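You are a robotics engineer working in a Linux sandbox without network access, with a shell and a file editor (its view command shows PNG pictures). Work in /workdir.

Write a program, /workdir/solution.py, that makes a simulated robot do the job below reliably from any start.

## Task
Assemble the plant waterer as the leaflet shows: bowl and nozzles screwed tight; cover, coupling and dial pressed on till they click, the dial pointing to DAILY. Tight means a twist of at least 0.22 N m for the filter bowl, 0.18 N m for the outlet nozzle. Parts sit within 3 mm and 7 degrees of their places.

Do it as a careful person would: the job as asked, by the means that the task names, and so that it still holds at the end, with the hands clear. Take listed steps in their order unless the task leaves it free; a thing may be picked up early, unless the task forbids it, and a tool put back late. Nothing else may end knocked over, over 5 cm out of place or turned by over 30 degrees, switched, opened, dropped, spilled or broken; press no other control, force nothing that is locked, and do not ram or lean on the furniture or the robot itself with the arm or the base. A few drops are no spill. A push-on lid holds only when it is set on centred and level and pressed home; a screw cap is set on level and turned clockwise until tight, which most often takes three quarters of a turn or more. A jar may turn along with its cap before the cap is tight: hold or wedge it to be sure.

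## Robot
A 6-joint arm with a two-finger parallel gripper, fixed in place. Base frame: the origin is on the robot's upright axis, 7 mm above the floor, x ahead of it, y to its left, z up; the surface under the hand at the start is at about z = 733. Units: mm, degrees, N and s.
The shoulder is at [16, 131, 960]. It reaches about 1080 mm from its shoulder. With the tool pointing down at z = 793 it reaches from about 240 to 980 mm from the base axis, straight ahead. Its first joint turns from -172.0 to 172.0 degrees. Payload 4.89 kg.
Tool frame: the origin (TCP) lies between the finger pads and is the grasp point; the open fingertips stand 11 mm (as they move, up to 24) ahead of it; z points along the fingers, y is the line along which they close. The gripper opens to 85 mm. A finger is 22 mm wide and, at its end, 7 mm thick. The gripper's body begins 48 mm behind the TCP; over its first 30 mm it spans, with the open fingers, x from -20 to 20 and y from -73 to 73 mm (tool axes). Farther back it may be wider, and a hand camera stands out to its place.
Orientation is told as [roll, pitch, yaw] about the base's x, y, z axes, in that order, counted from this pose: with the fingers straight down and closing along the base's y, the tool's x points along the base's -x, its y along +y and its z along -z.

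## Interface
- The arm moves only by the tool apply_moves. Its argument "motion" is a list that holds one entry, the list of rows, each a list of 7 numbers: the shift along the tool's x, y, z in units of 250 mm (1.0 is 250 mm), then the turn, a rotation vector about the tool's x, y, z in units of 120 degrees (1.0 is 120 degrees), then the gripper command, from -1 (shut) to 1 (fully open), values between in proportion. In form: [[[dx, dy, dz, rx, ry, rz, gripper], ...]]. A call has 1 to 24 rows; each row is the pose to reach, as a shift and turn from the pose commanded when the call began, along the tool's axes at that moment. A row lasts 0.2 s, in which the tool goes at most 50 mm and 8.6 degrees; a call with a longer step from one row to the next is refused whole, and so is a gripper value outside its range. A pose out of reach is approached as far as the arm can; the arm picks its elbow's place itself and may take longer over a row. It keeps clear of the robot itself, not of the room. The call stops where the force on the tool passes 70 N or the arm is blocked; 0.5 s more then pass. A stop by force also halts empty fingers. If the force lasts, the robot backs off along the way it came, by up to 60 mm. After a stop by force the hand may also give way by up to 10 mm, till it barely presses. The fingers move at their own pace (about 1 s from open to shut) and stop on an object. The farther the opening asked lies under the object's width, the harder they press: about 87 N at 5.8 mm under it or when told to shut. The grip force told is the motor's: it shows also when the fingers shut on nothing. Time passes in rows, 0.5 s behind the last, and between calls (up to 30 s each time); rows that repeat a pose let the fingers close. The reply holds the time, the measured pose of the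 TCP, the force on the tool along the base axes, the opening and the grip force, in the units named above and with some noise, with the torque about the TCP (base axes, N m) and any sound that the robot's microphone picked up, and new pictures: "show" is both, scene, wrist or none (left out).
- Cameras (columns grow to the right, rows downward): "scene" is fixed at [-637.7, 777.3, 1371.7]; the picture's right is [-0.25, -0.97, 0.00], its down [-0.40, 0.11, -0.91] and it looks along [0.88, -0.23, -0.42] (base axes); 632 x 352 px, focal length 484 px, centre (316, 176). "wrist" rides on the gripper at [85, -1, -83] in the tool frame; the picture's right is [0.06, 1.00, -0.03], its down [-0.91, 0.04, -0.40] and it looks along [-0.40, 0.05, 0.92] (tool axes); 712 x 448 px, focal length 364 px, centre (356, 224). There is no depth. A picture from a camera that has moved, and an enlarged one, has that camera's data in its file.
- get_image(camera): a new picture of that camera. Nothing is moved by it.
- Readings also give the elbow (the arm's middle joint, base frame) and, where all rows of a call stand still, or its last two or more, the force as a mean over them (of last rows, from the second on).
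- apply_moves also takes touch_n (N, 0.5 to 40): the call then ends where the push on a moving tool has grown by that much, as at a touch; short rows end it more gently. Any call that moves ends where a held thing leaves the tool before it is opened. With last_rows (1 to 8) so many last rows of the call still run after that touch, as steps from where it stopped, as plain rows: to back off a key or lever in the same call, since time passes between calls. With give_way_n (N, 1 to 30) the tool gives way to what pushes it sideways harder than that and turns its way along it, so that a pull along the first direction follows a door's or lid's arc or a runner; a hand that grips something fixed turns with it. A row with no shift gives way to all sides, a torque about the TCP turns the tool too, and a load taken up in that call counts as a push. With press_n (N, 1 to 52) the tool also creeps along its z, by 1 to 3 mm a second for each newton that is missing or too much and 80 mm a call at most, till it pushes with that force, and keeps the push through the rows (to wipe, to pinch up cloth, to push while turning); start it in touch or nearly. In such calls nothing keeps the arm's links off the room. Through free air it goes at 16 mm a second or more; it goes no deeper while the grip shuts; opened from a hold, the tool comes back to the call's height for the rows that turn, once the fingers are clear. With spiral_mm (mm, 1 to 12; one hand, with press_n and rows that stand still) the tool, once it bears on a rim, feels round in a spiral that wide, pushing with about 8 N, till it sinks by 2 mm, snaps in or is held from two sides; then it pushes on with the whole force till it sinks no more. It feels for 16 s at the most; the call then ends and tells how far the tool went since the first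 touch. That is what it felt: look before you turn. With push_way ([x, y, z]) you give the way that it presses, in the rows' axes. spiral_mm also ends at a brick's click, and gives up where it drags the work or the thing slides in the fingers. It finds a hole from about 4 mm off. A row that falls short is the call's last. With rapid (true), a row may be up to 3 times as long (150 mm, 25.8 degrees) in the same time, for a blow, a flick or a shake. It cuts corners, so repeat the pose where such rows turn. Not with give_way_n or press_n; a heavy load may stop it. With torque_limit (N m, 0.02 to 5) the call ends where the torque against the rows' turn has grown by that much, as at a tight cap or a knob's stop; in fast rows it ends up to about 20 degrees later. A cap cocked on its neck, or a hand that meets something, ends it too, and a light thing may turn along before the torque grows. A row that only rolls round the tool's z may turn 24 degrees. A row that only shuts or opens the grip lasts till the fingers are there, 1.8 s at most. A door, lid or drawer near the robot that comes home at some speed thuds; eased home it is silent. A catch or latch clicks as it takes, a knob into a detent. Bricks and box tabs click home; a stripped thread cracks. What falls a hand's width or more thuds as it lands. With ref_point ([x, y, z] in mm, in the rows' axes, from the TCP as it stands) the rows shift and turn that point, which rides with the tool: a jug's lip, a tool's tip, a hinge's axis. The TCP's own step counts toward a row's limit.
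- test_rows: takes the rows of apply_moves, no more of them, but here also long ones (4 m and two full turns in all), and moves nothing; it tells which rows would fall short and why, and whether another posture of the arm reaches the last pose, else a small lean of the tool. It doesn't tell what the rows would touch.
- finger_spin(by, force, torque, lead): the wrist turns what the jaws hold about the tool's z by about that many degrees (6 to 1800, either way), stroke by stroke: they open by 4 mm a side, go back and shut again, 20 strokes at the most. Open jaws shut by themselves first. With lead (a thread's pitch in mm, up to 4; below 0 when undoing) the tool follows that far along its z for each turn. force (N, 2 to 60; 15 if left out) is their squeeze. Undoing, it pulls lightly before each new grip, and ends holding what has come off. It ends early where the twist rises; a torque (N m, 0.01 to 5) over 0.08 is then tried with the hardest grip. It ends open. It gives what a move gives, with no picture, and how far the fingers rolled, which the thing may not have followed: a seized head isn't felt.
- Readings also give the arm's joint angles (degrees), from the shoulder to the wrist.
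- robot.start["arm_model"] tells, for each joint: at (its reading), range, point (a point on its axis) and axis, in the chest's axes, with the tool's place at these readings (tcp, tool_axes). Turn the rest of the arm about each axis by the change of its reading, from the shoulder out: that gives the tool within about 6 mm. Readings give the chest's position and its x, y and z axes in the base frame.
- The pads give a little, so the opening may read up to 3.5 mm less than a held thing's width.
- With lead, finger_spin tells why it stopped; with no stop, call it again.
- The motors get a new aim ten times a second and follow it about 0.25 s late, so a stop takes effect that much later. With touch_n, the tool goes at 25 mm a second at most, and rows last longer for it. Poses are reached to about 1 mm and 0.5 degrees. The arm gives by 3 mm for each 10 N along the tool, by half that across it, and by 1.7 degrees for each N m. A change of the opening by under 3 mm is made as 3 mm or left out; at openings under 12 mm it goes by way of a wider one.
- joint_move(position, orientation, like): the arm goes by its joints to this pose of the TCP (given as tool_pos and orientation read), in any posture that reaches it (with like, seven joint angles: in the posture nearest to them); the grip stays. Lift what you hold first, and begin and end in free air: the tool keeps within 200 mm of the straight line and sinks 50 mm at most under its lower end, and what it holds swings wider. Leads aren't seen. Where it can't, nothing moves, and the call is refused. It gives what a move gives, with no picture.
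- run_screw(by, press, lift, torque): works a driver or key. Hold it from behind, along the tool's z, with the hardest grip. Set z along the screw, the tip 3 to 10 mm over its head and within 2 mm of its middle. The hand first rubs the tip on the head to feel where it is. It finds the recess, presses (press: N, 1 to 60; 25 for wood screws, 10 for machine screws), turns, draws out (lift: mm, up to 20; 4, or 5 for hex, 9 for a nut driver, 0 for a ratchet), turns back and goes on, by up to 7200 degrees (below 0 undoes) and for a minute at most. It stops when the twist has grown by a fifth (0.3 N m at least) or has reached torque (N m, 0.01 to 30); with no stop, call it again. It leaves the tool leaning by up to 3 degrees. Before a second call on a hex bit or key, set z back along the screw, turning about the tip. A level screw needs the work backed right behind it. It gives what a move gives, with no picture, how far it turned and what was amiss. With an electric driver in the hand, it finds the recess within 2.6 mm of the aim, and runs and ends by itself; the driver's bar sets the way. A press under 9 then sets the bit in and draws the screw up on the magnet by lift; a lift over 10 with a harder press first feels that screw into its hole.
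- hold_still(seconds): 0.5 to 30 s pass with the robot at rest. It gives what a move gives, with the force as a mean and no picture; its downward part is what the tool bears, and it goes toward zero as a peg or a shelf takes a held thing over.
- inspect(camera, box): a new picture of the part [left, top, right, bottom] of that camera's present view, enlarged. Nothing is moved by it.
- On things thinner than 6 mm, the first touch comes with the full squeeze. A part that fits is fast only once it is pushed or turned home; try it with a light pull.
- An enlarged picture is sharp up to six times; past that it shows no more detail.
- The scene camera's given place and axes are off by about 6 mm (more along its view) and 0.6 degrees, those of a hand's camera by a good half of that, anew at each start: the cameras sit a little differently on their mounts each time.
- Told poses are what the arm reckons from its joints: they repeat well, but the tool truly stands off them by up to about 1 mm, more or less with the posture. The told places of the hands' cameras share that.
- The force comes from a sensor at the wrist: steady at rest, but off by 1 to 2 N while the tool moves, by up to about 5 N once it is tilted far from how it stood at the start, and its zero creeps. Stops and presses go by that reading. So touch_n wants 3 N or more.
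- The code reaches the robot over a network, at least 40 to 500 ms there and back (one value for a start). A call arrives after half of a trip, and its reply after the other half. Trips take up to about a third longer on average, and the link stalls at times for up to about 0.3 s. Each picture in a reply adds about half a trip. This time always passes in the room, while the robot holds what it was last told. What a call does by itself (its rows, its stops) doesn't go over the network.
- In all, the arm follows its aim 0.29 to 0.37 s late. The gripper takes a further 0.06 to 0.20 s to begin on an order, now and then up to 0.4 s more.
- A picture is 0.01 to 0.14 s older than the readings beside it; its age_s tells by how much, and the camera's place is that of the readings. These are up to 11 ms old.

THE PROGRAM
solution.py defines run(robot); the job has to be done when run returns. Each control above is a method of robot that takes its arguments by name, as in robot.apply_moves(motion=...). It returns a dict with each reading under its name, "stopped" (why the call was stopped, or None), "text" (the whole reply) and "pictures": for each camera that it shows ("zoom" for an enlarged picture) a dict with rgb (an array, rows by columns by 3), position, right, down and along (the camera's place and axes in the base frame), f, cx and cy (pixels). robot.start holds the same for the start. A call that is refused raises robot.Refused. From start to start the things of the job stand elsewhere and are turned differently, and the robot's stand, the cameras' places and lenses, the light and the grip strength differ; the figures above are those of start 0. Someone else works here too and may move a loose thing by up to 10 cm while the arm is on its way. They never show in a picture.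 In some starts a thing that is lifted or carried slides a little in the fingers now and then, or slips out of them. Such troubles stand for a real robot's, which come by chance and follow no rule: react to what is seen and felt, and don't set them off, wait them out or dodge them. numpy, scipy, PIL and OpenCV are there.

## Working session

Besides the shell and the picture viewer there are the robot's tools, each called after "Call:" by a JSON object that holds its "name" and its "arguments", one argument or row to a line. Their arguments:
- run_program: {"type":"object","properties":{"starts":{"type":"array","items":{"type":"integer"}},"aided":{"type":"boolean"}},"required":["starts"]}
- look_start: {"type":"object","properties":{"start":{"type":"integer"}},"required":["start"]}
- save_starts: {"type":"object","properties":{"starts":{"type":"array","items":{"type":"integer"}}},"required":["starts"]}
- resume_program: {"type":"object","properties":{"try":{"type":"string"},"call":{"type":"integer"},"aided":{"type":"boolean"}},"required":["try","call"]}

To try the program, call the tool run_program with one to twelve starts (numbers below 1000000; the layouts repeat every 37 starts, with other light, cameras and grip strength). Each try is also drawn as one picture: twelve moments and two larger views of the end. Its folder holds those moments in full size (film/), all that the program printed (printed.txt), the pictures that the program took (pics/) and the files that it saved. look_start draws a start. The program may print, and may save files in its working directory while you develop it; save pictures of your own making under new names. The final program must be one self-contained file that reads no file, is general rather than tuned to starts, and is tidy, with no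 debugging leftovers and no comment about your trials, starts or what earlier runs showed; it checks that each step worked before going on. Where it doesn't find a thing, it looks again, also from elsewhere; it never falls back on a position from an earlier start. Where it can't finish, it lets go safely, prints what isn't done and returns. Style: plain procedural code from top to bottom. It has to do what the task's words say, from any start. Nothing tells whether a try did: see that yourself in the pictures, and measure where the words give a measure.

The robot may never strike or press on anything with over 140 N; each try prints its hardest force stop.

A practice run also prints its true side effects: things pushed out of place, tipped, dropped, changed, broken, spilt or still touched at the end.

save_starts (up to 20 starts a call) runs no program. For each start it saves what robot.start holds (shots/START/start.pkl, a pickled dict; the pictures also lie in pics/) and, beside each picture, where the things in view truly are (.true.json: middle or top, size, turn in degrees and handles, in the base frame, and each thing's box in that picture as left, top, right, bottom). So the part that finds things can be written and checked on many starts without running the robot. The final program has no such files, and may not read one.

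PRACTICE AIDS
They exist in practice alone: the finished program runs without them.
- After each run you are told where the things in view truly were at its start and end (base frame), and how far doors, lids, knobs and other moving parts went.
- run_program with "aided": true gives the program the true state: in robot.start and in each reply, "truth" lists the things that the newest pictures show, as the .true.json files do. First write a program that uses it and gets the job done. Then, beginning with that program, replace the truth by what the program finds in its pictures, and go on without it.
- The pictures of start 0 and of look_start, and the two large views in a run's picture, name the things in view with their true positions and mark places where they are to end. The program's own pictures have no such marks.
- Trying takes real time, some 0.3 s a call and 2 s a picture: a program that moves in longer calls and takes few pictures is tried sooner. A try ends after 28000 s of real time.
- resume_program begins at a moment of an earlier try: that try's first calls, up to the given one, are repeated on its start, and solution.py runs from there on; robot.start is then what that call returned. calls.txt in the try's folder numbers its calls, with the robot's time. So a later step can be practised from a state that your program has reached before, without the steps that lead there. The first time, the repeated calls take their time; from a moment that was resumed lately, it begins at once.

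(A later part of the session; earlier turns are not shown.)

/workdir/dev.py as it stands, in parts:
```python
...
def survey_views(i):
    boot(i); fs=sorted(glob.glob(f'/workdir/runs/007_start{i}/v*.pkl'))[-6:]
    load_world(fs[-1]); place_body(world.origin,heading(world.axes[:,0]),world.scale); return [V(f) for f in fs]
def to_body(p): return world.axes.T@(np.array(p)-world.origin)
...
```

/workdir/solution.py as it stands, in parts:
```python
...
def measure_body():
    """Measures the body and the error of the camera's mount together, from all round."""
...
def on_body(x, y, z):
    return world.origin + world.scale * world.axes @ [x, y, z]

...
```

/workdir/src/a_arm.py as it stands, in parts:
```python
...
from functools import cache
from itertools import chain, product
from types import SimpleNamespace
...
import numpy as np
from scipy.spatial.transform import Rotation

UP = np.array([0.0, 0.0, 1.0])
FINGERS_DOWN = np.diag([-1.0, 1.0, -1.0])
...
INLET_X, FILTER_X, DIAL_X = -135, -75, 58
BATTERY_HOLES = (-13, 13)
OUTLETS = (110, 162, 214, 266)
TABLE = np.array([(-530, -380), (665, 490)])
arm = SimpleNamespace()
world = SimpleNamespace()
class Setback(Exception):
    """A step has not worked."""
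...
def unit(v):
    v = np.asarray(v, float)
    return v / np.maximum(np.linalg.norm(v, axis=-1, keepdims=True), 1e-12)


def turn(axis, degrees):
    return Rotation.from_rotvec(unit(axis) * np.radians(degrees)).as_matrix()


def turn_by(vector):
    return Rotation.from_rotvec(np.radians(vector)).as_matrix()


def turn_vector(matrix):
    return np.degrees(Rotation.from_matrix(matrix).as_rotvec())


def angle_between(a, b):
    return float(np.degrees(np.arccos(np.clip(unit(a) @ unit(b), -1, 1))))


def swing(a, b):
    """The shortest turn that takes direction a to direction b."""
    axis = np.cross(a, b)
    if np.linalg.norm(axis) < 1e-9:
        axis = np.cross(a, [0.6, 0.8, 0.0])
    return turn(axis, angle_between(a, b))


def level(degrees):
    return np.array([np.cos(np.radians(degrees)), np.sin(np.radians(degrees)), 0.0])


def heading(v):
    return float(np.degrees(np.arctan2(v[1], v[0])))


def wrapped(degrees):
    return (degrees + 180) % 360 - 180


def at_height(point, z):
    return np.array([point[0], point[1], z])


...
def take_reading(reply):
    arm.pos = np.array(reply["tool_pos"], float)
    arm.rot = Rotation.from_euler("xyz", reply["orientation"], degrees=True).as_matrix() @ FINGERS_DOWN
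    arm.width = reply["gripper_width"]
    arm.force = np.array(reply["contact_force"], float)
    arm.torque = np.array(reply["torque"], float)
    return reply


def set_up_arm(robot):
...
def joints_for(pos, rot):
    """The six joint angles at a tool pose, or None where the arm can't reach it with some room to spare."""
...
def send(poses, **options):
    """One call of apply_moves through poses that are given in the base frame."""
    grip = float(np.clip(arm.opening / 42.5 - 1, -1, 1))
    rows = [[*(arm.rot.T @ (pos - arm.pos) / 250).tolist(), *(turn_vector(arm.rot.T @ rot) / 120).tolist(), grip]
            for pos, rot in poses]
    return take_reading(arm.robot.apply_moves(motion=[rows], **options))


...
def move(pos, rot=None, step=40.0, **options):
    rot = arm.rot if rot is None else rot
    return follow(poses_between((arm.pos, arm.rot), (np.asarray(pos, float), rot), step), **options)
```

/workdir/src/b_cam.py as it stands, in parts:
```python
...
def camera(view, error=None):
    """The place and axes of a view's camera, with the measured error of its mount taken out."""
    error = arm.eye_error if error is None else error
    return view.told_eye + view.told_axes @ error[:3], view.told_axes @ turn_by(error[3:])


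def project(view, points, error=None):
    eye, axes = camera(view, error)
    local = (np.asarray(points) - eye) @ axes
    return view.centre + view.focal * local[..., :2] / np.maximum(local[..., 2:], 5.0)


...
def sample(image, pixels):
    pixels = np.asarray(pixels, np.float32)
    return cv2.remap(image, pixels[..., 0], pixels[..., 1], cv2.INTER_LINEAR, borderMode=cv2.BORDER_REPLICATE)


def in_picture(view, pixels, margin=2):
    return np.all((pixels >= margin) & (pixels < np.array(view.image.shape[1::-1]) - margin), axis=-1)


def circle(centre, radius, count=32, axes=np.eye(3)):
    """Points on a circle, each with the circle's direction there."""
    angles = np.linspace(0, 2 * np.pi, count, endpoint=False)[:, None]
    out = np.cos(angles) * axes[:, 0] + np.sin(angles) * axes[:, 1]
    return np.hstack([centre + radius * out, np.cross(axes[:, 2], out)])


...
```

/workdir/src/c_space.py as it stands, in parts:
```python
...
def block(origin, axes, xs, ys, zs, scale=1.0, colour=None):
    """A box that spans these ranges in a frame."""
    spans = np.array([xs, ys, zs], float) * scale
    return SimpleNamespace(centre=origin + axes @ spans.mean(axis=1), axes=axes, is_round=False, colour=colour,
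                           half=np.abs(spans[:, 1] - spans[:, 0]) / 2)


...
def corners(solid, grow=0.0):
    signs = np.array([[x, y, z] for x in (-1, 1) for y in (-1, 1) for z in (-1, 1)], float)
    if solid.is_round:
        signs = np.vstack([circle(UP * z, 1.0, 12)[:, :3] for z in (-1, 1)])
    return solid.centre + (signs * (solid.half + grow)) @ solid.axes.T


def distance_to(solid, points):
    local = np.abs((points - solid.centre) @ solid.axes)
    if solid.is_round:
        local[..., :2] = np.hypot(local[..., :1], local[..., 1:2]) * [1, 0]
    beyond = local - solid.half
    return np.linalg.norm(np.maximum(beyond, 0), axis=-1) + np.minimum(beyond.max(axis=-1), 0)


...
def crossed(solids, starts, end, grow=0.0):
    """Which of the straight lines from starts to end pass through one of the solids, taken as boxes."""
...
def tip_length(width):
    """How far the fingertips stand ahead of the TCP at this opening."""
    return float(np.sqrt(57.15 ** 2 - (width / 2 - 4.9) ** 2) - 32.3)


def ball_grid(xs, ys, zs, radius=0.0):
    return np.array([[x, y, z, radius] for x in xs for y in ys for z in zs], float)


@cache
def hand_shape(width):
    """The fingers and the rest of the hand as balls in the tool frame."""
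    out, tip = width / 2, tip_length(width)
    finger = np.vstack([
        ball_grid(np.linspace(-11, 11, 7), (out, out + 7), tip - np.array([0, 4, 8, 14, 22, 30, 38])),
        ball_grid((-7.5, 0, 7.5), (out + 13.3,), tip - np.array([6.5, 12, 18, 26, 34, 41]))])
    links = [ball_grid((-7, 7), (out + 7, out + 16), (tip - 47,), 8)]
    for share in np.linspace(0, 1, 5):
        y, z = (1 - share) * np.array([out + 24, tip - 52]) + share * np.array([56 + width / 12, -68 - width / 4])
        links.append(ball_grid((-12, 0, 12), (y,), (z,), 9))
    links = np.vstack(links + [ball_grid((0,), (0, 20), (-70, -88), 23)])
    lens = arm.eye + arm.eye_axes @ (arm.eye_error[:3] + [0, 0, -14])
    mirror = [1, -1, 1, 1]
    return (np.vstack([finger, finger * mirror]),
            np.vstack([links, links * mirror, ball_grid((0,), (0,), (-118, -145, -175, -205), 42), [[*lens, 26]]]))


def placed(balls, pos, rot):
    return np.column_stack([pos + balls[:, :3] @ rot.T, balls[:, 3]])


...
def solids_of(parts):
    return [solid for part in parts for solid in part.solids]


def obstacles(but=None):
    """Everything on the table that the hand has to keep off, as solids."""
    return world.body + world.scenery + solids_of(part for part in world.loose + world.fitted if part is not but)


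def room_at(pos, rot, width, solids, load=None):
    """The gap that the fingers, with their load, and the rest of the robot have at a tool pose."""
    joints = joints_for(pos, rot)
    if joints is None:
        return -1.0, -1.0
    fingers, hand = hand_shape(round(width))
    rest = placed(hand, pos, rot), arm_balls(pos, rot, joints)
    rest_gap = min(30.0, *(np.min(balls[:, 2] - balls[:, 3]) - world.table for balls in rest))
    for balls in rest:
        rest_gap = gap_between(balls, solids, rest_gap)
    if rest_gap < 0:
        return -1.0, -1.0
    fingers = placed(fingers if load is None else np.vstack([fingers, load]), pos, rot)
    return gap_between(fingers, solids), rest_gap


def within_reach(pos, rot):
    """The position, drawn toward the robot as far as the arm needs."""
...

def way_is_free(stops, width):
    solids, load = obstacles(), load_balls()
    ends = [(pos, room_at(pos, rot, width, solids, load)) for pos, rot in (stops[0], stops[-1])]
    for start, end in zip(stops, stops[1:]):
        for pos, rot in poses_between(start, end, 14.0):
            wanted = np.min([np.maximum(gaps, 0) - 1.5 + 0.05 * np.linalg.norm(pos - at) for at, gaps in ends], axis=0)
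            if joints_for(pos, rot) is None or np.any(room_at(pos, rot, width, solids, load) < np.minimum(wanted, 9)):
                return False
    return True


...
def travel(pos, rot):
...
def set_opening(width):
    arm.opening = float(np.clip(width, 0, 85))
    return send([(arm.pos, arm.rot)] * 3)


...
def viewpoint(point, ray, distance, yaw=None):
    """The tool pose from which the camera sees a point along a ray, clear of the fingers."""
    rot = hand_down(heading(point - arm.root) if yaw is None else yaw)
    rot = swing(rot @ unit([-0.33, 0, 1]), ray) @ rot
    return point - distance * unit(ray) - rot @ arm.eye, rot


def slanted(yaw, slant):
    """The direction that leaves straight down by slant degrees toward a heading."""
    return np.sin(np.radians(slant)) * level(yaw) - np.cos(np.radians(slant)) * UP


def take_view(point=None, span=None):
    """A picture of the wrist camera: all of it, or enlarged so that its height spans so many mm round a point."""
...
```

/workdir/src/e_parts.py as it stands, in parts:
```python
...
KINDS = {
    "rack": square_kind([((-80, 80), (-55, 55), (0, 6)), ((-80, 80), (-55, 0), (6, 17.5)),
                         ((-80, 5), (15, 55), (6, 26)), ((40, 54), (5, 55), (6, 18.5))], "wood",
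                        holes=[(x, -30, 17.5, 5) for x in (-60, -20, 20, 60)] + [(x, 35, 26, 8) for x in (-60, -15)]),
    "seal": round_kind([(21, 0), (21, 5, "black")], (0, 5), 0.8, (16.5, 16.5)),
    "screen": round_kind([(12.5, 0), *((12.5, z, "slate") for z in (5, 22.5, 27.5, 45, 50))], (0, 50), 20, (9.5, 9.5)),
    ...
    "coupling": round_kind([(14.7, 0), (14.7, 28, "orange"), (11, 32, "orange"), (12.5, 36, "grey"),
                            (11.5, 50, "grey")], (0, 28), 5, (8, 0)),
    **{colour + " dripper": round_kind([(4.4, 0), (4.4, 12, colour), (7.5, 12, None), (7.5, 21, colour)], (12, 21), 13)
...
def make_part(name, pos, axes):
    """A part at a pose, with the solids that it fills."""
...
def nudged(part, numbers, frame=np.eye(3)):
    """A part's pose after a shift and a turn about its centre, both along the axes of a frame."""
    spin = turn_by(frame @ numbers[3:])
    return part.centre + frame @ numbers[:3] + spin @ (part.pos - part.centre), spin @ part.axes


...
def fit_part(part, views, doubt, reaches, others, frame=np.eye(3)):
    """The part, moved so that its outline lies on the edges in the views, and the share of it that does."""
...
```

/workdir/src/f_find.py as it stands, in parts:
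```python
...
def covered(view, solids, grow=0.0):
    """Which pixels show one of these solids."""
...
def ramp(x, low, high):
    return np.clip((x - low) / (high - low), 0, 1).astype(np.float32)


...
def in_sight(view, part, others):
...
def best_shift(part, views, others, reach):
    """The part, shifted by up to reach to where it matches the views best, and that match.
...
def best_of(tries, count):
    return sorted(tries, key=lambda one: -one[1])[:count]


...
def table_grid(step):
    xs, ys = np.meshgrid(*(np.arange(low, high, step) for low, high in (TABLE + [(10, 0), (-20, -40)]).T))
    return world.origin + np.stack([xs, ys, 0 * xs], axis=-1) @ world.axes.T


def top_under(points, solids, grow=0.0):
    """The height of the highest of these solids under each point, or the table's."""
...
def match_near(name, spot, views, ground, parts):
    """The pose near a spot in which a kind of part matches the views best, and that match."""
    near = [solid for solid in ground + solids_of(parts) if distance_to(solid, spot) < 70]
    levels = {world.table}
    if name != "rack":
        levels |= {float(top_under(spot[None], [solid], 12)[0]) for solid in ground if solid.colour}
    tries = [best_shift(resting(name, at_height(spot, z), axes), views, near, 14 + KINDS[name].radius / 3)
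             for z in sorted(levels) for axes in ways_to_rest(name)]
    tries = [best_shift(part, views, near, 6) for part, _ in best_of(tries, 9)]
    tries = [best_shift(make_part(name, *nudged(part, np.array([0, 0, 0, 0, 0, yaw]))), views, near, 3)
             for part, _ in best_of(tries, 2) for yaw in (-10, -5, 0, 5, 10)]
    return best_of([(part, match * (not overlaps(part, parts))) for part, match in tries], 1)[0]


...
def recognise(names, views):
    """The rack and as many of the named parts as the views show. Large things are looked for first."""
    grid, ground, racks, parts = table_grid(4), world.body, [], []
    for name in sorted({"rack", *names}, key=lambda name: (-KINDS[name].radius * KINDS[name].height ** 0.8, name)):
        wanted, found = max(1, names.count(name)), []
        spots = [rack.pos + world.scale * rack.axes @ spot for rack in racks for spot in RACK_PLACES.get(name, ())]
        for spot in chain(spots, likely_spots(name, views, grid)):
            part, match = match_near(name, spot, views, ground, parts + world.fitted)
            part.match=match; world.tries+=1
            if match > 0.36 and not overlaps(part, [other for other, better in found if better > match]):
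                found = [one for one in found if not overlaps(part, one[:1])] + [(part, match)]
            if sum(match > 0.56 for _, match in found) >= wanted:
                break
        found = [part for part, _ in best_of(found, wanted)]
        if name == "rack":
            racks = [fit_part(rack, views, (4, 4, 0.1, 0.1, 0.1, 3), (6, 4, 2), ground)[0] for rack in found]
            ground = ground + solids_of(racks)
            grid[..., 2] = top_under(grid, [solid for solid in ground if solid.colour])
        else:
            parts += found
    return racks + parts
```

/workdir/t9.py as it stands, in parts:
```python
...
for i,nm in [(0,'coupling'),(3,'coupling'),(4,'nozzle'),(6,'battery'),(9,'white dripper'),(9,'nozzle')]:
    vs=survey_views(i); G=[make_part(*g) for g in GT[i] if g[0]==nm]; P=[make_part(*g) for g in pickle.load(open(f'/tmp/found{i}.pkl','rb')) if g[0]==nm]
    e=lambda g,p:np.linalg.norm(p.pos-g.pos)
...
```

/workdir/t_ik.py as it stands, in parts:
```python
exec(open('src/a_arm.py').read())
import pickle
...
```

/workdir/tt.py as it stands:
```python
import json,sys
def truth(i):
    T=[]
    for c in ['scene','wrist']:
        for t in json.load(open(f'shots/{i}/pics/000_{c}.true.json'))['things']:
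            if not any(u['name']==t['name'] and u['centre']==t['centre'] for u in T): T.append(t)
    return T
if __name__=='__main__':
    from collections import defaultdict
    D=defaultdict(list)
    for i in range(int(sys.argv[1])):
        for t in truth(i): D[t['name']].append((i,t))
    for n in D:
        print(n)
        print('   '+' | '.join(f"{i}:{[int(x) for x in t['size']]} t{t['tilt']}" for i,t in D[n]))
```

View /workdir/v/a.png

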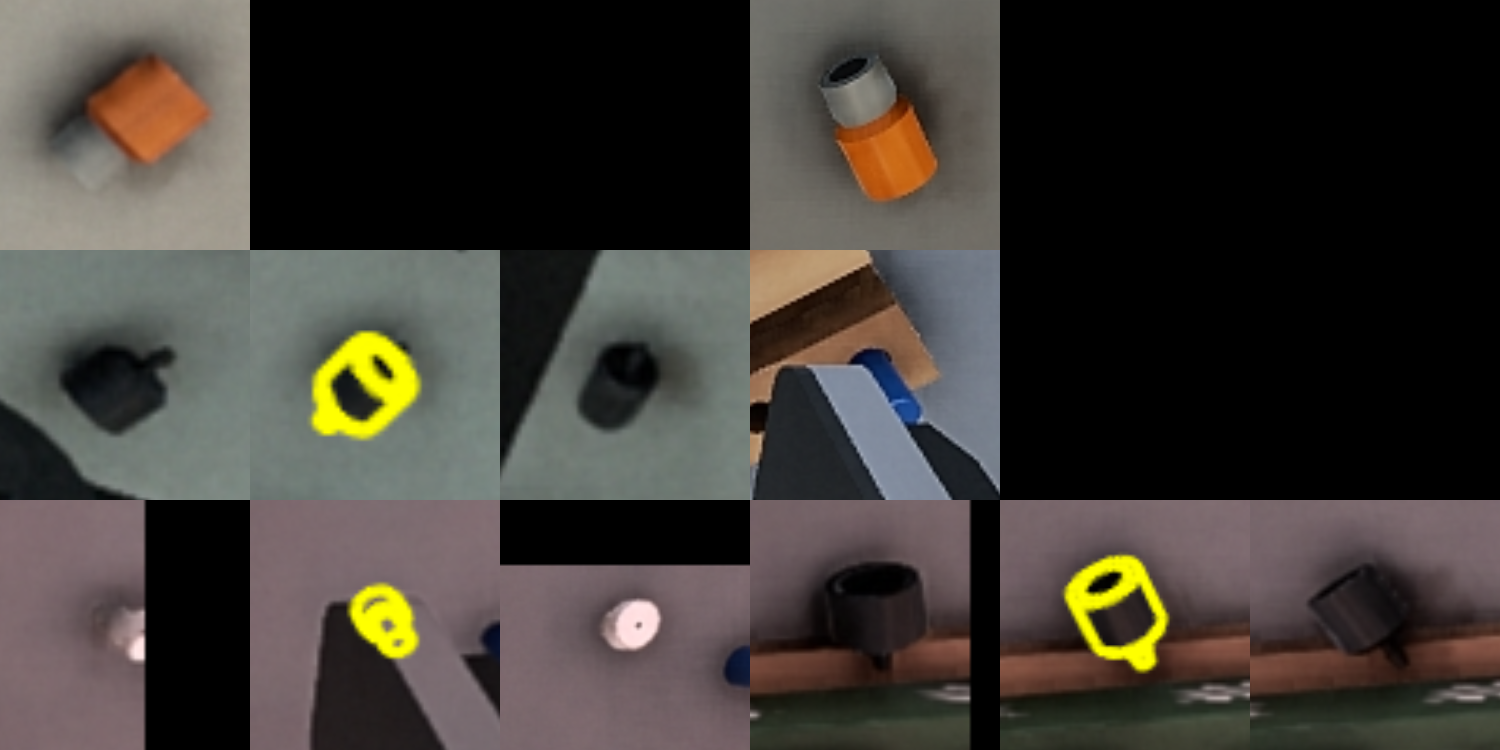

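```bash
cd /workdir && python - <<'E'
s=open('src/e_parts.py').read()
s=s.replace('(11.5, 50, "grey")], (0, 28), 5, (8, 0))','(11.5, 50, "grey")], (0, 28), 5, (8, 8))')
open('src/e_parts.py','w').write(s)
s=open('src/f_find.py').read()
s=s.replace("best_of(tries, 9)]","best_of(tries, 18) if match > 0.05]\n    if not tries:\n        return None, 0.0").replace("tries = [best_shift(part, views, near, 6) for part, _ in","tries = [best_shift(part, views, near, 6) for part, match in")
s=s.replace("            part.match=match; world.tries+=1\n","            if part: part.match=match #DEV\n")
s+='''

def find_scenery(views):
    """Blocks for the walls and for what stands before the back one, from the first mark that no part explains."""
    grid = table_grid(5)
    known, rough = world.body + solids_of(world.loose + world.fitted), np.full(grid.shape[:2], 9.0)
    for view in views:
        contrast = cv2.morphologyEx(cv2.GaussianBlur(np.log(view.image + 10), (0, 0), 1.2), cv2.MORPH_GRADIENT,
                                    np.ones((9, 9))).max(axis=2)
        contrast[covered(view, view.fingers, 3) | covered(view, known, 8)] = 9
        pixels = project(view, grid)
        rough = np.where(in_picture(view, pixels), np.minimum(rough, sample(contrast, pixels)), rough)
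    xs, ys = np.moveaxis((grid - world.origin) @ world.axes, 2, 0)[:2]
    marks = (rough > 0.17) & (ys > 150) & (top_under(grid, known, 24) == world.table)
    _, labels, stats, _ = cv2.connectedComponentsWithStats(marks.astype(np.uint8))
    fronts = np.where(marks & (stats[labels, 4] > 30), ys, TABLE[1, 1] - 40).min(axis=0)
    fronts = minimum_filter1d(fronts, 3) // 20 * 20
    cuts = [0, *np.flatnonzero(np.diff(fronts)) + 1, len(fronts)]
    boxes = [((xs[0, a] - 5, xs[0, b - 1] + 5), (fronts[a] + back, TABLE[1, 1]), (0, height))
             for a, b in zip(cuts, cuts[1:]) for back, height in ((0, 150), (65, 310))]
    boxes += [((TABLE[1, 0] - 35, 900), (-900, 900), (0, 400)), ((-900, 900), (TABLE[1, 1] - 20, 900), (0, 1500))]
    return [block(world.origin, world.axes, *box) for box in boxes]


def survey():
    """Looks the whole table over, each time from other places, and finds the parts that are not fitted yet."""
    facing, views = heading(world.axes[:, 1]), []
    offset = 45 * level(137 * world.surveys) * (world.surveys > 0)
    world.surveys += 1
    move(within_reach(at_height(arm.pos, max(arm.pos[2], world.table + 200)), arm.rot))
    set_opening(85)
    columns = (-390, -170, 60, 290, 500)
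    for x, y in [(x, -130) for x in columns[::-1]] + [(x, 190) for x in columns]:
        point = world.origin + world.axes @ (x, y, 0) + offset
        rays = [slanted(facing, 18)] + [slanted(heading(point - arm.root), slant) for slant in (25, 32, 40)]
        poses = [pose for pose in (viewpoint(point, ray, 410, facing) for ray in rays) if joints_for(*pose) is not None]
        if poses:
            travel(*poses[0])
            views.append(take_view())
    world.loose = recognise([step.name for step in world.steps], views)
    world.scenery = find_scenery(views)
'''
open('src/f_find.py','w').write(s)
s=open('src/a_arm.py').read()
s=s.replace("from scipy.spatial","from scipy.ndimage import minimum_filter1d\nfrom scipy.spatial")
open('src/a_arm.py','w').write(s)

s=open('src/c_space.py').read()
a=s.index('@cache\ndef hand_shape'); b=s.index('def placed(')
s=s[:a]+'''@cache
def hand_shape(width, play):
    """The fingers, as they open from width by play on each side, and the rest of the hand, as balls."""
    out, tip = width / 2 + play, tip_length(width)
    finger = np.vstack([
        ball_grid(np.linspace(-11, 11, 7), (out, out + 7), tip - np.array([0, 4, 8, 14, 22, 30, 38])),
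        ball_grid(np.linspace(-11, 11, 7), (out - play,), (tip,)),
        ball_grid((-7.5, 0, 7.5), (out + 13.3,), tip - np.array([6.5, 12, 18, 26, 34, 41]))])
    links = [ball_grid((-7, 7), (out + 7, out + 16), (tip - 47,), 8)]
    for share in np.linspace(0, 1, 5):
        y, z = (1 - share) * np.array([out + 24, tip - 52]) + share * np.array([56 + out / 6, -68 - out / 2])
        links.append(ball_grid((-12, 0, 12), (y,), (z,), 9))
    links = np.vstack(links + [ball_grid((0,), (0, 20), (-70, -88), 23), ball_grid((-47,), (10,), (-89, -115), 9)])
    lens = placed(ball_grid((-9, 9), (-9, 9), (-5, -23), 8), arm.eye + arm.eye_axes @ arm.eye_error[:3], arm.eye_axes)
    mirror = [1, -1, 1, 1]
    return (np.vstack([finger, finger * mirror]),
            np.vstack([links, links * mirror, ball_grid((0,), (0,), (-118, -145, -175, -205), 42), lens]))


'''+s[b:]
s=s.replace("def room_at(pos, rot, width, solids, load=None):","def room_at(pos, rot, width, solids, load=None, play=0):").replace("hand_shape(round(width))","hand_shape(round(width), play)")
s=s.replace('''def way_is_free(''','''def load_balls():
    """The held part as balls in the tool frame."""
    if arm.load is None:
        return None
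    return np.vstack([[[*solid.centre, solid.half.min()], *([*corner, 0] for corner in corners(solid))]
                      for solid in arm.load.solids])


def way_is_free(''')
open('src/c_space.py','w').write(s)
E
cat > src/g_examine.py <<'E'


# ---------------------------------------------------------------- a close look at one part

def two_viewpoints(part):
    """Two free tool poses from which the camera sees a part from near by, along well separated rays."""
    solids, outward, options = obstacles(), heading(part.centre - arm.root), []
    near = [solid for solid in obstacles(but=part) if 0 < distance_to(solid, part.centre) < 150]
    skin = np.vstack([corners(solid, -1) for solid in part.solids])
    for slant, yaw in product((19, 27, 36, 46, 56), range(0, 360, 30)):
        ray = slanted(outward + yaw, slant)
        hidden = np.mean(crossed(near, skin, part.centre - 200 * ray, -1))
        for distance, roll in product((200, 260), (yaw, 0, 90, -90)):
            pose = viewpoint(part.centre, ray, distance, outward + roll)
            if min(room_at(*pose, arm.width, solids)) > 18 and pose[0][2] > world.table + 70:
                lean = angle_between(pose[1][:, 2], -UP)
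                options.append((lean + slant + 60 * hidden + distance / 4 + abs(wrapped(roll)) / 20, ray, pose))
                break
    pairs = [(a[0] + b[0], a[2], b[2]) for a, b in combinations(options, 2) if angle_between(a[1], b[1]) > 37]
    if not pairs:
        raise Setback(f"the {part.name} can't be seen from near by")
    return sorted(min(pairs, key=lambda pair: pair[0])[1:], key=lambda pose: -np.trace(pose[1].T @ arm.rot))


def close_view(part):
    return take_view(part.centre, 35 + np.hypot(2 * part.kind.radius, part.kind.height) + 20 * len(part.kind.boxes))


def with_arrow(dial, views):
    """The dial with its x along its white arrow."""
    spots = np.vstack([circle(UP * dial.kind.height, radius, 120)[:, :3] for radius in range(7, 12)])
    tip = np.zeros(3)
    for view in views:
        colours = np.log(sample(view.image, project(view, dial.pos + world.scale * spots @ dial.axes.T)[None])[0] + 10)
        paleness = colours[:, 2] - colours[:, 0]
        tip += ramp(paleness - np.median(paleness), 0.3, 0.6) @ spots
    return make_part("dial", dial.pos, dial.axes @ turn(UP, heading(tip)))


def measured(part, views):
    """A part's exact pose. One that stands or lies all but level is taken to be level."""
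    others = obstacles(but=part)
    part, share = fit_part(part, views, (3, 3, 2, 8, 8, 8), (3, 2, 1.2, 0.7), others)
    upward = max((*part.axes.T, *-part.axes.T), key=lambda axis: axis[2])
    if not part.kind.boxes and abs(part.axes[2, 2]) < 0.7:
        upward = unit(UP - part.axes[2, 2] * part.axes[:, 2])
    tilt = turn_vector(swing(upward, UP))
    if np.linalg.norm(tilt) < 2.5:
        part = make_part(part.name, *nudged(part, np.array([0, 0, 0, *tilt])))
        part, share = fit_part(part, views, (3, 3, 2, 0.01, 0.01, 8), (0.8, 0.5), others)
    return with_arrow(part, views) if part.name == "dial" else part, share


def replace_loose(old, new=None):
    world.loose = [part for part in world.loose if part is not old] + [new] * (new is not None)
    return new


def examine(part):
    """Measures a loose part from near by and checks that its neighbours are where they were."""
    wide, close = [], []
    for pose in two_viewpoints(part):
        travel(*pose)
        wide.append(take_view())
        close.append(close_view(part))
    others = [other for other in world.loose if other is not part]
    for other in others:
        around = [solid for solid in obstacles(but=other) if distance_to(solid, other.centre) < 90]
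        if np.linalg.norm(other.centre - part.centre) < 150 and all(in_sight(view, other, around) for view in wide):
            m=best_shift(other, wide, around, 4)[1] #DEV
            if m<.45: log('  neighbour',other.name,round(m,2)) #DEV
            if best_shift(other, wide, around, 4)[1] < 0.2:
                raise Setback(f"the {other.name} is not where it was")
    ground = world.body + solids_of(other for other in others if other.name == "rack")
    found, match = match_near(part.name, part.centre, wide, ground,
                              [other for other in others + world.fitted if other.name != "rack"])
    if match < 0.33:
        raise Setback(f"the {part.name} is not where it was")
    exact, share = measured(replace_loose(part, found), close)
    log('examine',part.name,f'm{match:.2f} sh{share:.2f}',exact.centre-part.centre,'z',round(min(corners(s)[:,2].min() for s in exact.solids)-world.table,1),'tilt',round(angle_between(exact.axes[:,2],UP))) #DEV
    if share < 0.35:
        raise Setback(f"the {part.name} could not be measured")
    return replace_loose(found, exact)
E
cat > src/h_grasp.py <<'E'


# ---------------------------------------------------------------- choosing a grasp

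@cache
def grasps_of(name):
    """Ways to hold a kind of part, with the fingers closing along its y: tool poses in its frame.

    lean is the angle between the hand and the part's top, hold the length along which the pads touch it.
    """
    kind, grasps = KINDS[name], []
    low, high = np.array(kind.grip) * world.scale
    spine = np.linspace(low, high, 120)[:, None] * UP
    across = [(0, kind.radius)] + [(90, xs[1]) for xs, _, _ in kind.boxes]
    for (yaw, half), lean, flip in product(across, (*range(0, 61, 10), 45, 75, 90, 105, 120, 135, 150, 165, 180), (0, 180)):
        width = 2 * half * world.scale
        rot = turn(UP, yaw) @ turn((0, 1, 0), lean) @ FINGERS_DOWN @ turn(UP, flip)
        if lean % 180:
            tips = [z * UP + depth * rot[:, 2] for z in np.linspace(low + 2, high + 2, 6) for depth in (1, 3, 5, 8, 13)]
        else:
            tips = np.linspace(low, high, 13)[:, None] * UP
        for tip in tips:
            x, _, z = ((spine - tip) @ rot).T
            touching = (np.abs(x) < 11) & (z < 0) & (z > -33)
            hold = min(np.mean(touching) * (high - low), 3.5 * np.max(-z * touching), 24)
            ends = tip[2] + np.array([11, -11]) * rot[2, 0]
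            deepest = np.min((np.array([0, kind.height * world.scale]) - tip[2]) * rot[2, 2])
            if hold > min(5, 0.55 * (high - low)) and deepest > -52:
                grasps.append(SimpleNamespace(pos=tip - tip_length(width) * rot[:, 2], rot=rot, width=width,
                                              lean=lean, hold=hold, lowest=ends.min()))
    return grasps


def tool_pose(pos, axes, grasp):
    return pos + axes @ grasp.pos, axes @ grasp.rot


def way_out(rot):
    """The steepest direction along which the pads slide off a part."""
    return unit(UP - rot[2, 1] * rot[:, 1])


def tightness(pose, width, solids, play):
    """The cost of how near a tool pose comes to things; infinite where it touches or is out of reach."""
    pos, rot = pose
    over_table = np.min(hand_shape(round(width), play)[0][:, :3] @ rot[2]) + pos[2] - world.table
    if over_table < 1 or rot[2, 2] > -0.35 or abs(rot[2, 1]) > 0.6 or joints_for(pos + 45 * way_out(rot), rot) is None:
        return np.inf
    fingers, rest = room_at(pos, rot, width, solids, play=play)
    if fingers < 0.7 or rest < 4:
        return np.inf
    return 10 / min(fingers, 1.5 * over_table, 4) + 60 / min(rest, 15) - 6.5


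def turned_places(name, pos, axes):
    """The poses that a part can as well have as this one."""
    step = 180 if KINDS[name].boxes else 15
    return [(pos, axes @ turn(UP, yaw)) for yaw in sorted(range(-180, 180, step), key=abs)]


def best_grasp(part, grasps, places, limit=40.0):
    """The grasp that holds a part best with the most room, both where it is and at one of the places.

    Gives the grasp and that place, or None.
    """
    solids = obstacles(but=part)
    steps = (0, 180) if part.kind.boxes else heading(part.axes[2]) + np.arange(0, 360, 10)
    options = []
    for grasp, yaw in product(grasps, steps):
        spin = turn(UP, yaw)
        rot = part.axes @ spin @ grasp.rot
        if rot[2, 2] < -0.35:
            cost = 45 / grasp.hold + 3 * abs(rot[2, 1]) + 4 * (1 + rot[2, 2]) + 0.2 * rot[:, 0] @ unit(part.pos)
            options.append((cost, grasp, spin))
    best, at_places = None, {}
    for cost, grasp, spin in sorted(options, key=lambda option: option[0]):
        if cost > limit:
            break
        turned = SimpleNamespace(pos=spin @ grasp.pos, rot=spin @ grasp.rot, width=grasp.width)
        pose = tool_pose(part.pos, part.axes, turned)
        narrow = tightness(pose, grasp.width, solids, 2)
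        if cost + narrow > limit:
            continue
        here, turned.play = min((narrow + 2, 2), (tightness(pose, grasp.width, solids, 4), 4))
        alike = len(places) > 2
        key = (id(grasp), alike or id(spin))
        if key not in at_places:
            at_places[key] = (np.inf, 0)
            for index, place in enumerate(places):
                there = tightness(tool_pose(*place, grasp if alike else turned), grasp.width, solids, 4)
                at_places[key] = min(at_places[key], (there, index))
                if there < 0.01:
                    break
        there, index = at_places[key]
        if cost + here + there < limit:
            limit = cost + here + there - 0.01
            best = turned, (places[index][0], places[index][1] @ (spin.T if alike else np.eye(3)))
            turned.info=f'lean{grasp.lean} hold{grasp.hold:.0f} low{grasp.lowest:.1f} play{turned.play} c{cost:.1f}+{here:.1f}+{there:.1f} roll{np.degrees(pose[1][2,1]):.0f}' #DEV
    return best
E
sed -i 's/from itertools import chain, product/from itertools import chain, combinations, product/' src/a_arm.py
cat >> dev.py <<'E'
def log(*a): print(*a)
E
cat > t8.py <<'E'
exec(open('dev.py').read())
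ims=[]
for i in range(12):
    vs=survey_views(i); world.fitted=[]; world.loose=[make_part(*g) for g in pickle.load(open(f'/tmp/found{i}.pkl','rb'))]
    t=time.time(); S=find_scenery(vs); print(len(S),round(time.time()-t,1),end='; ')
    X,Y=np.meshgrid(np.arange(-600,750,2.6),np.arange(560,50,-2.6))
    P=world.origin+np.stack([X,Y,0*X],-1)@world.axes.T
    best=np.full(X.shape,1e9); M=np.zeros(X.shape+(3,))
    for v in vs:
        px=project(v,P); eye=camera(v)[0]
        ok=in_picture(v,px)&~crossed(v.fingers,P.reshape(-1,3),eye,1.5).reshape(X.shape)
        d=np.linalg.norm(P-eye,axis=-1); u=ok&(d<best); best[u]=d[u]; M[u]=sample(v.image,px)[u]
    m=(top_under(P,S)>world.table).astype(np.uint8); M[m-cv2.erode(m,np.ones((3,3)))>0]=(255,0,0)
    im=np.ascontiguousarray(M[:,:,::-1].astype(np.uint8)); cv2.putText(im,str(i),(5,20),0,.7,(0,255,255),2); ims.append(im)
grid(ims,3)
E
python t8.py
```

```text
56 0.4; 56 0.4; 58 0.4; 72 0.4; 74 0.3; 66 0.4; 60 0.4; 60 0.4; 48 0.4; 68 0.3; 52 0.4; 78 0.4; 
```

View /workdir/v/a.png

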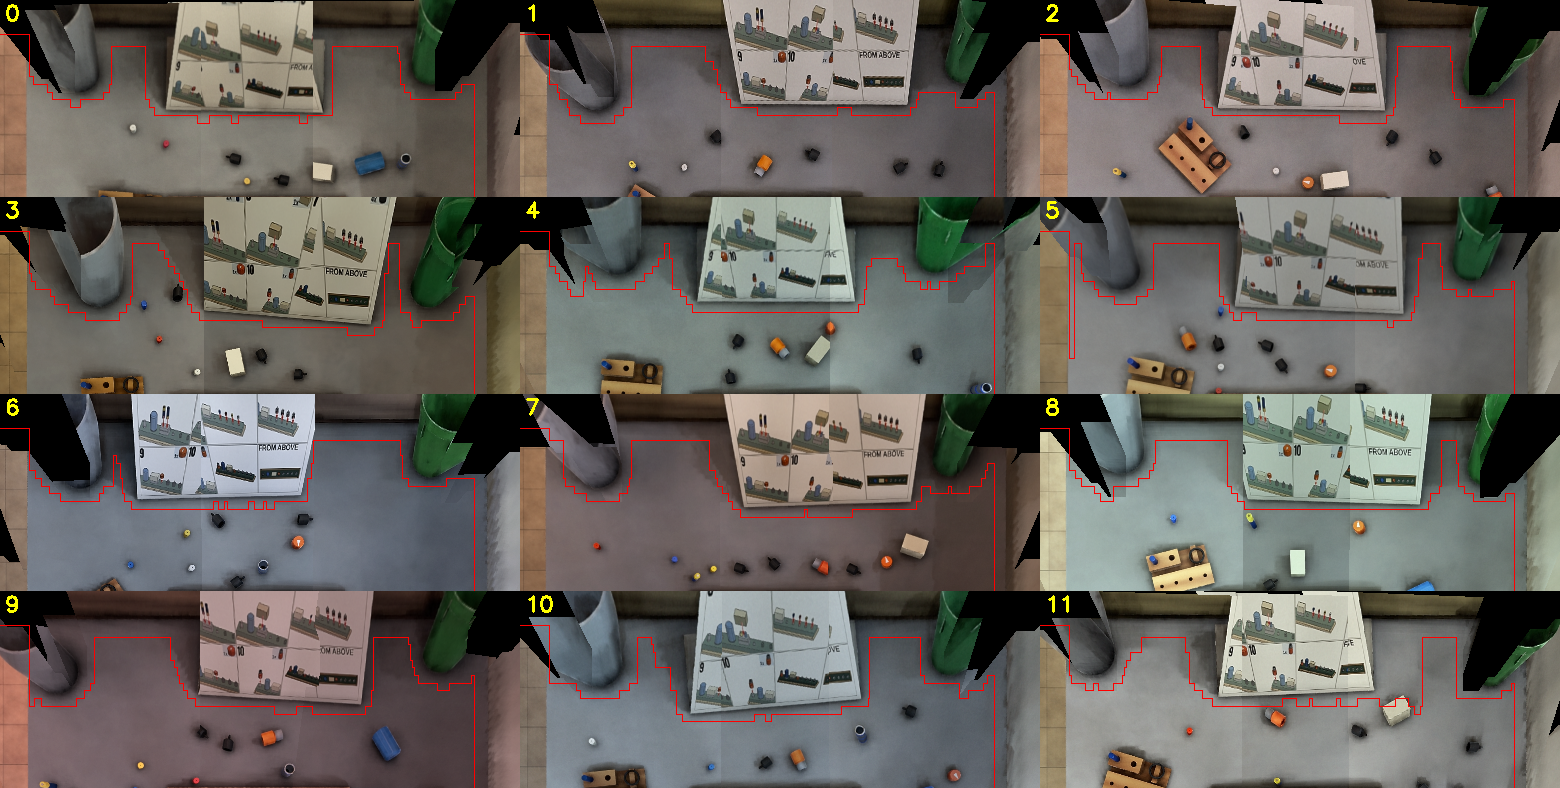

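```bash
cd /workdir && python - <<'E'
s=open('src/f_find.py').read()
s=s.replace("    marks = (rough > 0.17) & (ys > 150) & (top_under(grid, known, 24) == world.table)\n","    marks = (rough > 0.24) & (ys > 150) & (top_under(grid, known, 26) == world.table)\n    marks &= (rough < 8) | (top_under(grid, known, 70) == world.table)\n")
s=s.replace("minimum_filter1d(fronts, 3) // 20 * 20","grey_opening(fronts, 9) // 10 * 10")
open('src/f_find.py','w').write(s)
s=open('src/a_arm.py').read()
s=s.replace("import minimum_filter1d","import grey_opening")
open('src/a_arm.py','w').write(s)
E
cat > src/i_handle.py <<'E'


# ---------------------------------------------------------------- taking and setting down

def settle(pos, rot, way=UP):
    """Corrects the tool's pose until it is exact, but for its place along a direction."""
    for _ in range(4):
        off = pos - arm.pos - way * (way @ (pos - arm.pos))
        if np.linalg.norm(off) < 0.25 and np.linalg.norm(turn_vector(arm.rot.T @ rot)) < 0.4:
            return
        move(arm.pos + 0.8 * off, turn_by(0.8 * turn_vector(rot @ arm.rot.T)) @ arm.rot)


def feel_to(pos, rot, force=4.0, step=1.2):
    """Moves slowly toward a position and tells whether something was touched on the way."""
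    return bool(move(pos, rot, step, touch_n=force)["stopped"])


def held_pose():
    return arm.pos + arm.rot @ arm.load.pos, arm.rot @ arm.load.axes


def pose_for(place):
    """The tool pose at which the held part is at a place."""
    rot = place[1] @ arm.load.axes.T
    return place[0] - rot @ arm.load.pos, rot


def pick(part, grasp):
    pos, rot = tool_pose(part.pos, part.axes, grasp)
    out = way_out(rot)
    highest = max(corners(solid)[:, 2].max() for solid in part.solids)
    clear = np.clip(highest - (pos + tip_length(grasp.width) * rot[:, 2])[2] + 11 * abs(rot[2, 0]) + 8, 20, 45)
    set_opening(grasp.width + 2 * grasp.play)
    travel(pos + 45 * out, rot)
    seen, share = fit_part(part, [close_view(part)], (3, 3, 0.01, 0.01, 0.01, 3), (3, 2, 1, 0.6), obstacles(but=part))
    log('pick',grasp.info,'pre',seen.centre-part.centre,f'sh{share:.2f}') #DEV
    if share < 0.25 or np.linalg.norm(seen.centre - part.centre) > 2.5:
        raise Setback(f"the {part.name} is not where it was")
    touched = feel_to(pos + clear * out, rot, step=5) if clear < 42 else False
    if not touched:
        settle(pos, rot, out)
        touched = feel_to(pos + 3 * out, rot, step=2.5)
    if not touched:
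        settle(pos, rot, out)
        touched = feel_to(pos, rot, step=1)
    if touched and (arm.pos - pos) @ out > 2:
        log('touched',arm.pos-pos) #DEV
        move(arm.pos + clear * out, step=10)
        raise Setback(f"the fingers met something on their way to the {part.name}")
    if touched:
        move(arm.pos + out)
    err=arm.rot.T@(arm.pos-pos) #DEV
    set_opening(grasp.width - SQUEEZE.get(part.name, 4))
    log('  grip',f'w{arm.width-grasp.width:.1f} f{arm.grip:.0f}','err',err,'F',arm.force,'touched'*touched) #DEV
    inside = arm.rot.T @ (part.pos - arm.pos)
    arm.load = make_part(part.name, inside * (1, 0, 1), grasp.rot.T)
    arm.load_width = grasp.width
    replace_loose(part)
    move(arm.pos + 45 * out, step=8)


def check_load():
    """Looks how the held part sits in the fingers."""
    part = make_part(arm.load.name, *held_pose())
    seen, share = fit_part(part, [close_view(part)], (3, 0.5, 3, 0.5, 8, 3), (3, 2, 1, 0.6, 0.4), obstacles(), arm.rot)
    log('  load',arm.rot.T@(seen.centre-part.centre),(arm.rot.T@turn_vector(seen.axes@part.axes.T)),f'sh{share:.2f} w{arm.width-arm.load_width:.1f} f{arm.grip:.0f}') #DEV


def let_go(play=4):
    set_opening(max(arm.load_width + 2 * play, arm.width + 3.5))
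    arm.load = None
    move(arm.pos + 45 * way_out(arm.rot), step=8)


def set_down(place):
    """Sets the held part on the table and gives it back as a loose one."""
    pos, rot = pose_for(place)
    travel(pos + 20 * UP, rot)
    check_load()
    touched = feel_to(pos + 5 * UP, rot, step=3) or feel_to(pos - 4 * UP, rot, 3.5, 0.8)
    log('  down',touched,arm.pos-pos) #DEV
    part = make_part(arm.load.name, *held_pose())
    let_go()
    return replace_loose(None, part)


def free_spot(part):
    """The nearest spot before the body that has plenty of room around it."""
    solids = obstacles(but=part)
    spots = np.array([world.origin + world.axes @ (x, y, 5) for x in range(-250, 420, 30) for y in range(-250, -130, 25)])
    room = np.min([distance_to(solid, spots) for solid in solids], axis=0)
    cramped = np.maximum(600 - np.linalg.norm((spots - arm.root)[:, :2], axis=1), 0)
    cost = 0.1 * np.linalg.norm(spots - part.centre, axis=1) - np.minimum(room, 110) + 0.3 * cramped
    return at_height(spots[cost.argmin()], world.table)
E
cat > src/j_fit.py <<'E'


# ---------------------------------------------------------------- fitting the parts

SQUEEZE = {"seal": 1.5, "screen": 2}


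def leaflet_steps():
    """The parts in the leaflet's order. x, z: the foot's place on the body; depth: how far it slides in there."""
    def step(name, x, z, depth, joint="set", twist=0.0, axes=np.eye(3)):
        return SimpleNamespace(name=name, pos=on_body(x, 0, z), axes=world.axes @ axes, depth=depth * world.scale,
                               joint=joint, twist=twist)

    return [step("seal", FILTER_X, 38, 12), step("screen", FILTER_X, 49, 12),
            step("bowl", FILTER_X, 42, 57, "screw", 0.22),
            step("battery", BATTERY_HOLES[0], 33.5, 37),
            step("battery", BATTERY_HOLES[1], 84, 37, axes=turn((0, 1, 0), 180)),
            step("cover", 0, 55, 29, "click"),
            *(step(colour + " dripper", x, 40, 12) for colour, x in zip(DRIPPER_COLOURS, OUTLETS)),
            *(step("nozzle", x, 40, 21, "screw", 0.18) for x in OUTLETS),
            step("dial", DIAL_X, 40, 10, "click", axes=turn(UP, -90)),
            step("coupling", INLET_X, 43, 22, "click")]


def final_grasp(part, step):
    upright = step.axes[2, 2] > 0
    leans = (0,) if step.joint != "set" else range(0, 61) if upright else range(120, 181)
    grasps = [grasp for grasp in grasps_of(part.name)
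              if grasp.lean in leans and grasp.lowest >= part.kind.free * world.scale - 0.01]
    places = [(step.pos, step.axes)] if part.name == "dial" else turned_places(part.name, step.pos, step.axes)
    return best_grasp(part, grasps, places)


def standing_grasp(part):
    grasps = [grasp for grasp in grasps_of(part.name) if grasp.lean <= 60 and grasp.lowest > 1.5]
    return best_grasp(part, grasps, turned_places(part.name, free_spot(part), world.axes))


def put_on(step, place):
    pos, rot = pose_for(place)
    travel(pos + (step.depth + 22) * UP, rot)
    check_load()
    feel_to(pos + (step.depth + 4) * UP, rot, step=4)
    settle(pos, rot)
    e=arm.pos-pos
    r=move(pos - 6 * UP, rot, 1.2, touch_n=4)
    log('  put',e,'->',arm.pos-pos,arm.force,bool(r['stopped']),sound(r))
    if step.joint=='click':
        for f in (15,30,52):
            r=send([(arm.pos,arm.rot)]*8,press_n=f)
            log('  press',f,arm.pos-pos,arm.force,r['stopped'],sound(r))
        check_load()
        r=send([(arm.pos,arm.rot)]*8,press_n=2)
        log('  relax',arm.pos-pos,arm.force,r['stopped'],sound(r))
    if step.joint=='screw':
        for k in range(3):
            r=take_reading(arm.robot.finger_spin(by=720,force=20,torque=step.twist*1.4,lead=2.0))
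            log('  spin',arm.pos-pos,arm.force,arm.width,extra(r))
            if 'twist' in extra(r) or 'torque' in extra(r): break
    part=make_part(step.name,*place)
    let_go()
    views=[]
    for pose in two_viewpoints(part):
        travel(*pose); views.append(close_view(part))
    seen,share=measured(part,views)
    log('  seat',(seen.centre-part.centre)@world.axes/world.scale,round(angle_between(seen.axes[:,2],part.axes[:,2]),1),f'sh{share:.2f}')
    world.fitted.append(seen)


def do_step(step):
    parts=[part for part in world.loose if part.name==step.name]
    part=max(parts,key=lambda part: part.axes[:,2]@step.axes[:,2])
    for _ in range(3):
        part=examine(part)
        plan=final_grasp(part,step)
        if plan:
            pick(part,plan[0]); check_load(); put_on(step,plan[1]); return
        plan=standing_grasp(part)
        if not plan: raise Setback('no grasp')
        pick(part,plan[0]); check_load(); part=set_down(plan[1])


def run(robot):
    set_up_arm(robot)
    world.loose, world.fitted, world.scenery, world.surveys = [], [], [], 0
    measure_body()
    world.steps = leaflet_steps()
    survey()
    log(len(world.loose),round(world.scale,3))
    while world.steps:
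        try:
            do_step(world.steps[0])
        except Setback as s:
            log('SETBACK',s)
            if arm.load: break
        world.steps.pop(0)
E
cat > src/x_log.py <<'E'

import pickle, time
np.set_printoptions(precision=1,suppress=True,linewidth=170,floatmode='fixed',sign=' ')
_tv=take_view
_n=[0]
def take_view(point=None,span=None):
    v=_tv(point,span); _n[0]+=1; v.name=f'v{_n[0]:03}'
    d=dict(rgb=v.image.astype(np.uint8),f=v.focal,cx=v.centre[0]+.5,cy=v.centre[1]+.5,position=v.told_eye,right=v.told_axes[:,0],down=v.told_axes[:,1],along=v.told_axes[:,2],tool_p=arm.pos,tool_R=arm.rot,width=arm.width,
       world=dict(vars(world)),load=arm.load,eye_error=arm.eye_error,point=point,span=span,arm={k:x for k,x in vars(arm).items() if k!='robot'})
    pickle.dump(d,open(v.name+'.pkl','wb')); return v
def log(*a):
    with open('log.txt','a') as f: print(f'{_n[0]}',*[str(x).replace('  ',' ').replace('[ ','[') if isinstance(x,np.ndarray) else x for x in a],file=f)
def extra(r):
    return ' | '.join(l for l in r['text'].split('\n') if l.split(':')[0] not in ('t','tool_pos','orientation','contact_force','torque','gripper_width','grip_force','joint angles','elbow','chest position','chest axes',"joints allow a turn about the tool's z of"))
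def sound(r): return ' '.join(l for l in r['text'].split('\n') if 'sound' in l or 'click' in l or 'heard' in l)
E
python - <<'E'
s=open('src/a_arm.py').read()
s=s.replace('''    arm.force = np''','''    arm.grip = reply["grip_force"]
    arm.force = np''')
open('src/a_arm.py','w').write(s)
E
cat > mk.sh <<'E'
cd /workdir; cat src/[a-w]_*.py src/x_log.py "$@" > solution.py; python -c "import solution"
E
cat > t_plan.py <<'E'
exec(open('dev.py').read())
GT=pickle.load(open('gt.pkl','rb'))
for i in map(int,sys.argv[1:]):
    vs=survey_views(i); world.fitted=[]; grasps_of.cache_clear()
    F=pickle.load(open(f'/tmp/found{i}.pkl','rb'))
    world.loose=[make_part(*F[0])]
    for g in GT[i]:
        p=make_part(*g); f=min([make_part(*f) for f in F if f[0]==g[0]],key=lambda f:np.linalg.norm(f.centre-p.centre))
        world.loose.append(f if np.linalg.norm(f.centre-p.centre)<3 else p)
    world.scenery=find_scenery(vs); print('START',i)
    for st in leaflet_steps():
        part=max([p for p in world.loose if p.name==st.name],key=lambda p:p.axes[:,2]@st.axes[:,2]); t=time.time()
        try: two_viewpoints(part); s=''
        except Setback: s='NOVIEW'
        t1=time.time()-t
        pl=final_grasp(part,st); k='direct'
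        if not pl: pl=standing_grasp(part); k='stand'
        if len(sys.argv)==2 or not pl or s or sum(map(float,re.search(r' c(\S+)',pl[0].info)[1].split('+')))>(18 if st.name=='seal' else 11): print(' ',st.name,s,k,pl[0].info if pl else 'NONE',to_body(part.centre).round(),f't{t1:.1f} {time.time()-t:.1f}')
        replace_loose(part); world.fitted.append(make_part(st.name,st.pos,st.axes))
E
sh mk.sh; python t_plan.py 0
```

```text
START 0
  seal  direct lean0 hold3 low1.6 play4 c13.7+0.0+3.7 roll0 [-215.   30.   21.] t0.1 1.0
  screen  direct lean0 hold24 low20.4 play4 c1.7+0.0+0.0 roll0 [442. 132.  24.] t0.1 0.2
  bowl  stand lean60 hold19 low3.1 play4 c2.8+0.2+0.0 roll0 [359. 129.  21.] t0.1 0.5
  battery  direct lean0 hold8 low39.9 play4 c5.5+0.0+0.0 roll0 [-168. -183.   25.] t0.1 26.1
  battery  direct lean180 hold8 low8.0 play4 c5.5+0.0+0.0 roll-0 [-318.   42.   31.] t0.1 14.1
  cover  direct lean0 hold18 low18.1 play4 c2.5+0.0+0.0 roll0 [240. 108.  18.] t0.1 0.3
  blue dripper  direct lean0 hold5 low15.4 play4 c8.6+0.2+0.2 roll0 [ 12. -58.  10.] t0.4 1.3
  red dripper  direct lean0 hold6 low14.7 play4 c7.5+0.0+0.9 roll0 [-172.  180.   10.] t0.2 1.8
  yellow dripper  direct lean0 hold6 low14.7 play4 c7.5+0.0+0.9 roll0 [42. 87. 10.] t0.2 1.8
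  white dripper  direct lean0 hold6 low14.7 play4 c7.5+0.0+0.9 roll0 [-254.  218.   10.] t0.2 1.4
  nozzle  stand lean60 hold16 low2.9 play4 c3.2+0.1+0.0 roll0 [ 109. -139.   12.] t0.1 0.2
  nozzle  stand lean60 hold16 low2.9 play4 c3.2+0.1+0.0 roll0 [  6. 146.  12.] t0.2 0.3
  nozzle  stand NONE [496.  37.  12.] t0.1 0.2
  nozzle  stand lean60 hold16 low2.9 play4 c3.2+0.1+0.0 roll0 [127.  91.  12.] t0.2 0.3
  dial  direct lean0 hold11 low3.7 play4 c4.1+0.0+0.5 roll0 [490. -61.   8.] t0.1 0.4
  coupling  stand lean60 hold19 low6.4 play4 c2.9+0.0+0.0 roll0 [-447.  -55.   14.] t0.1 0.2
```

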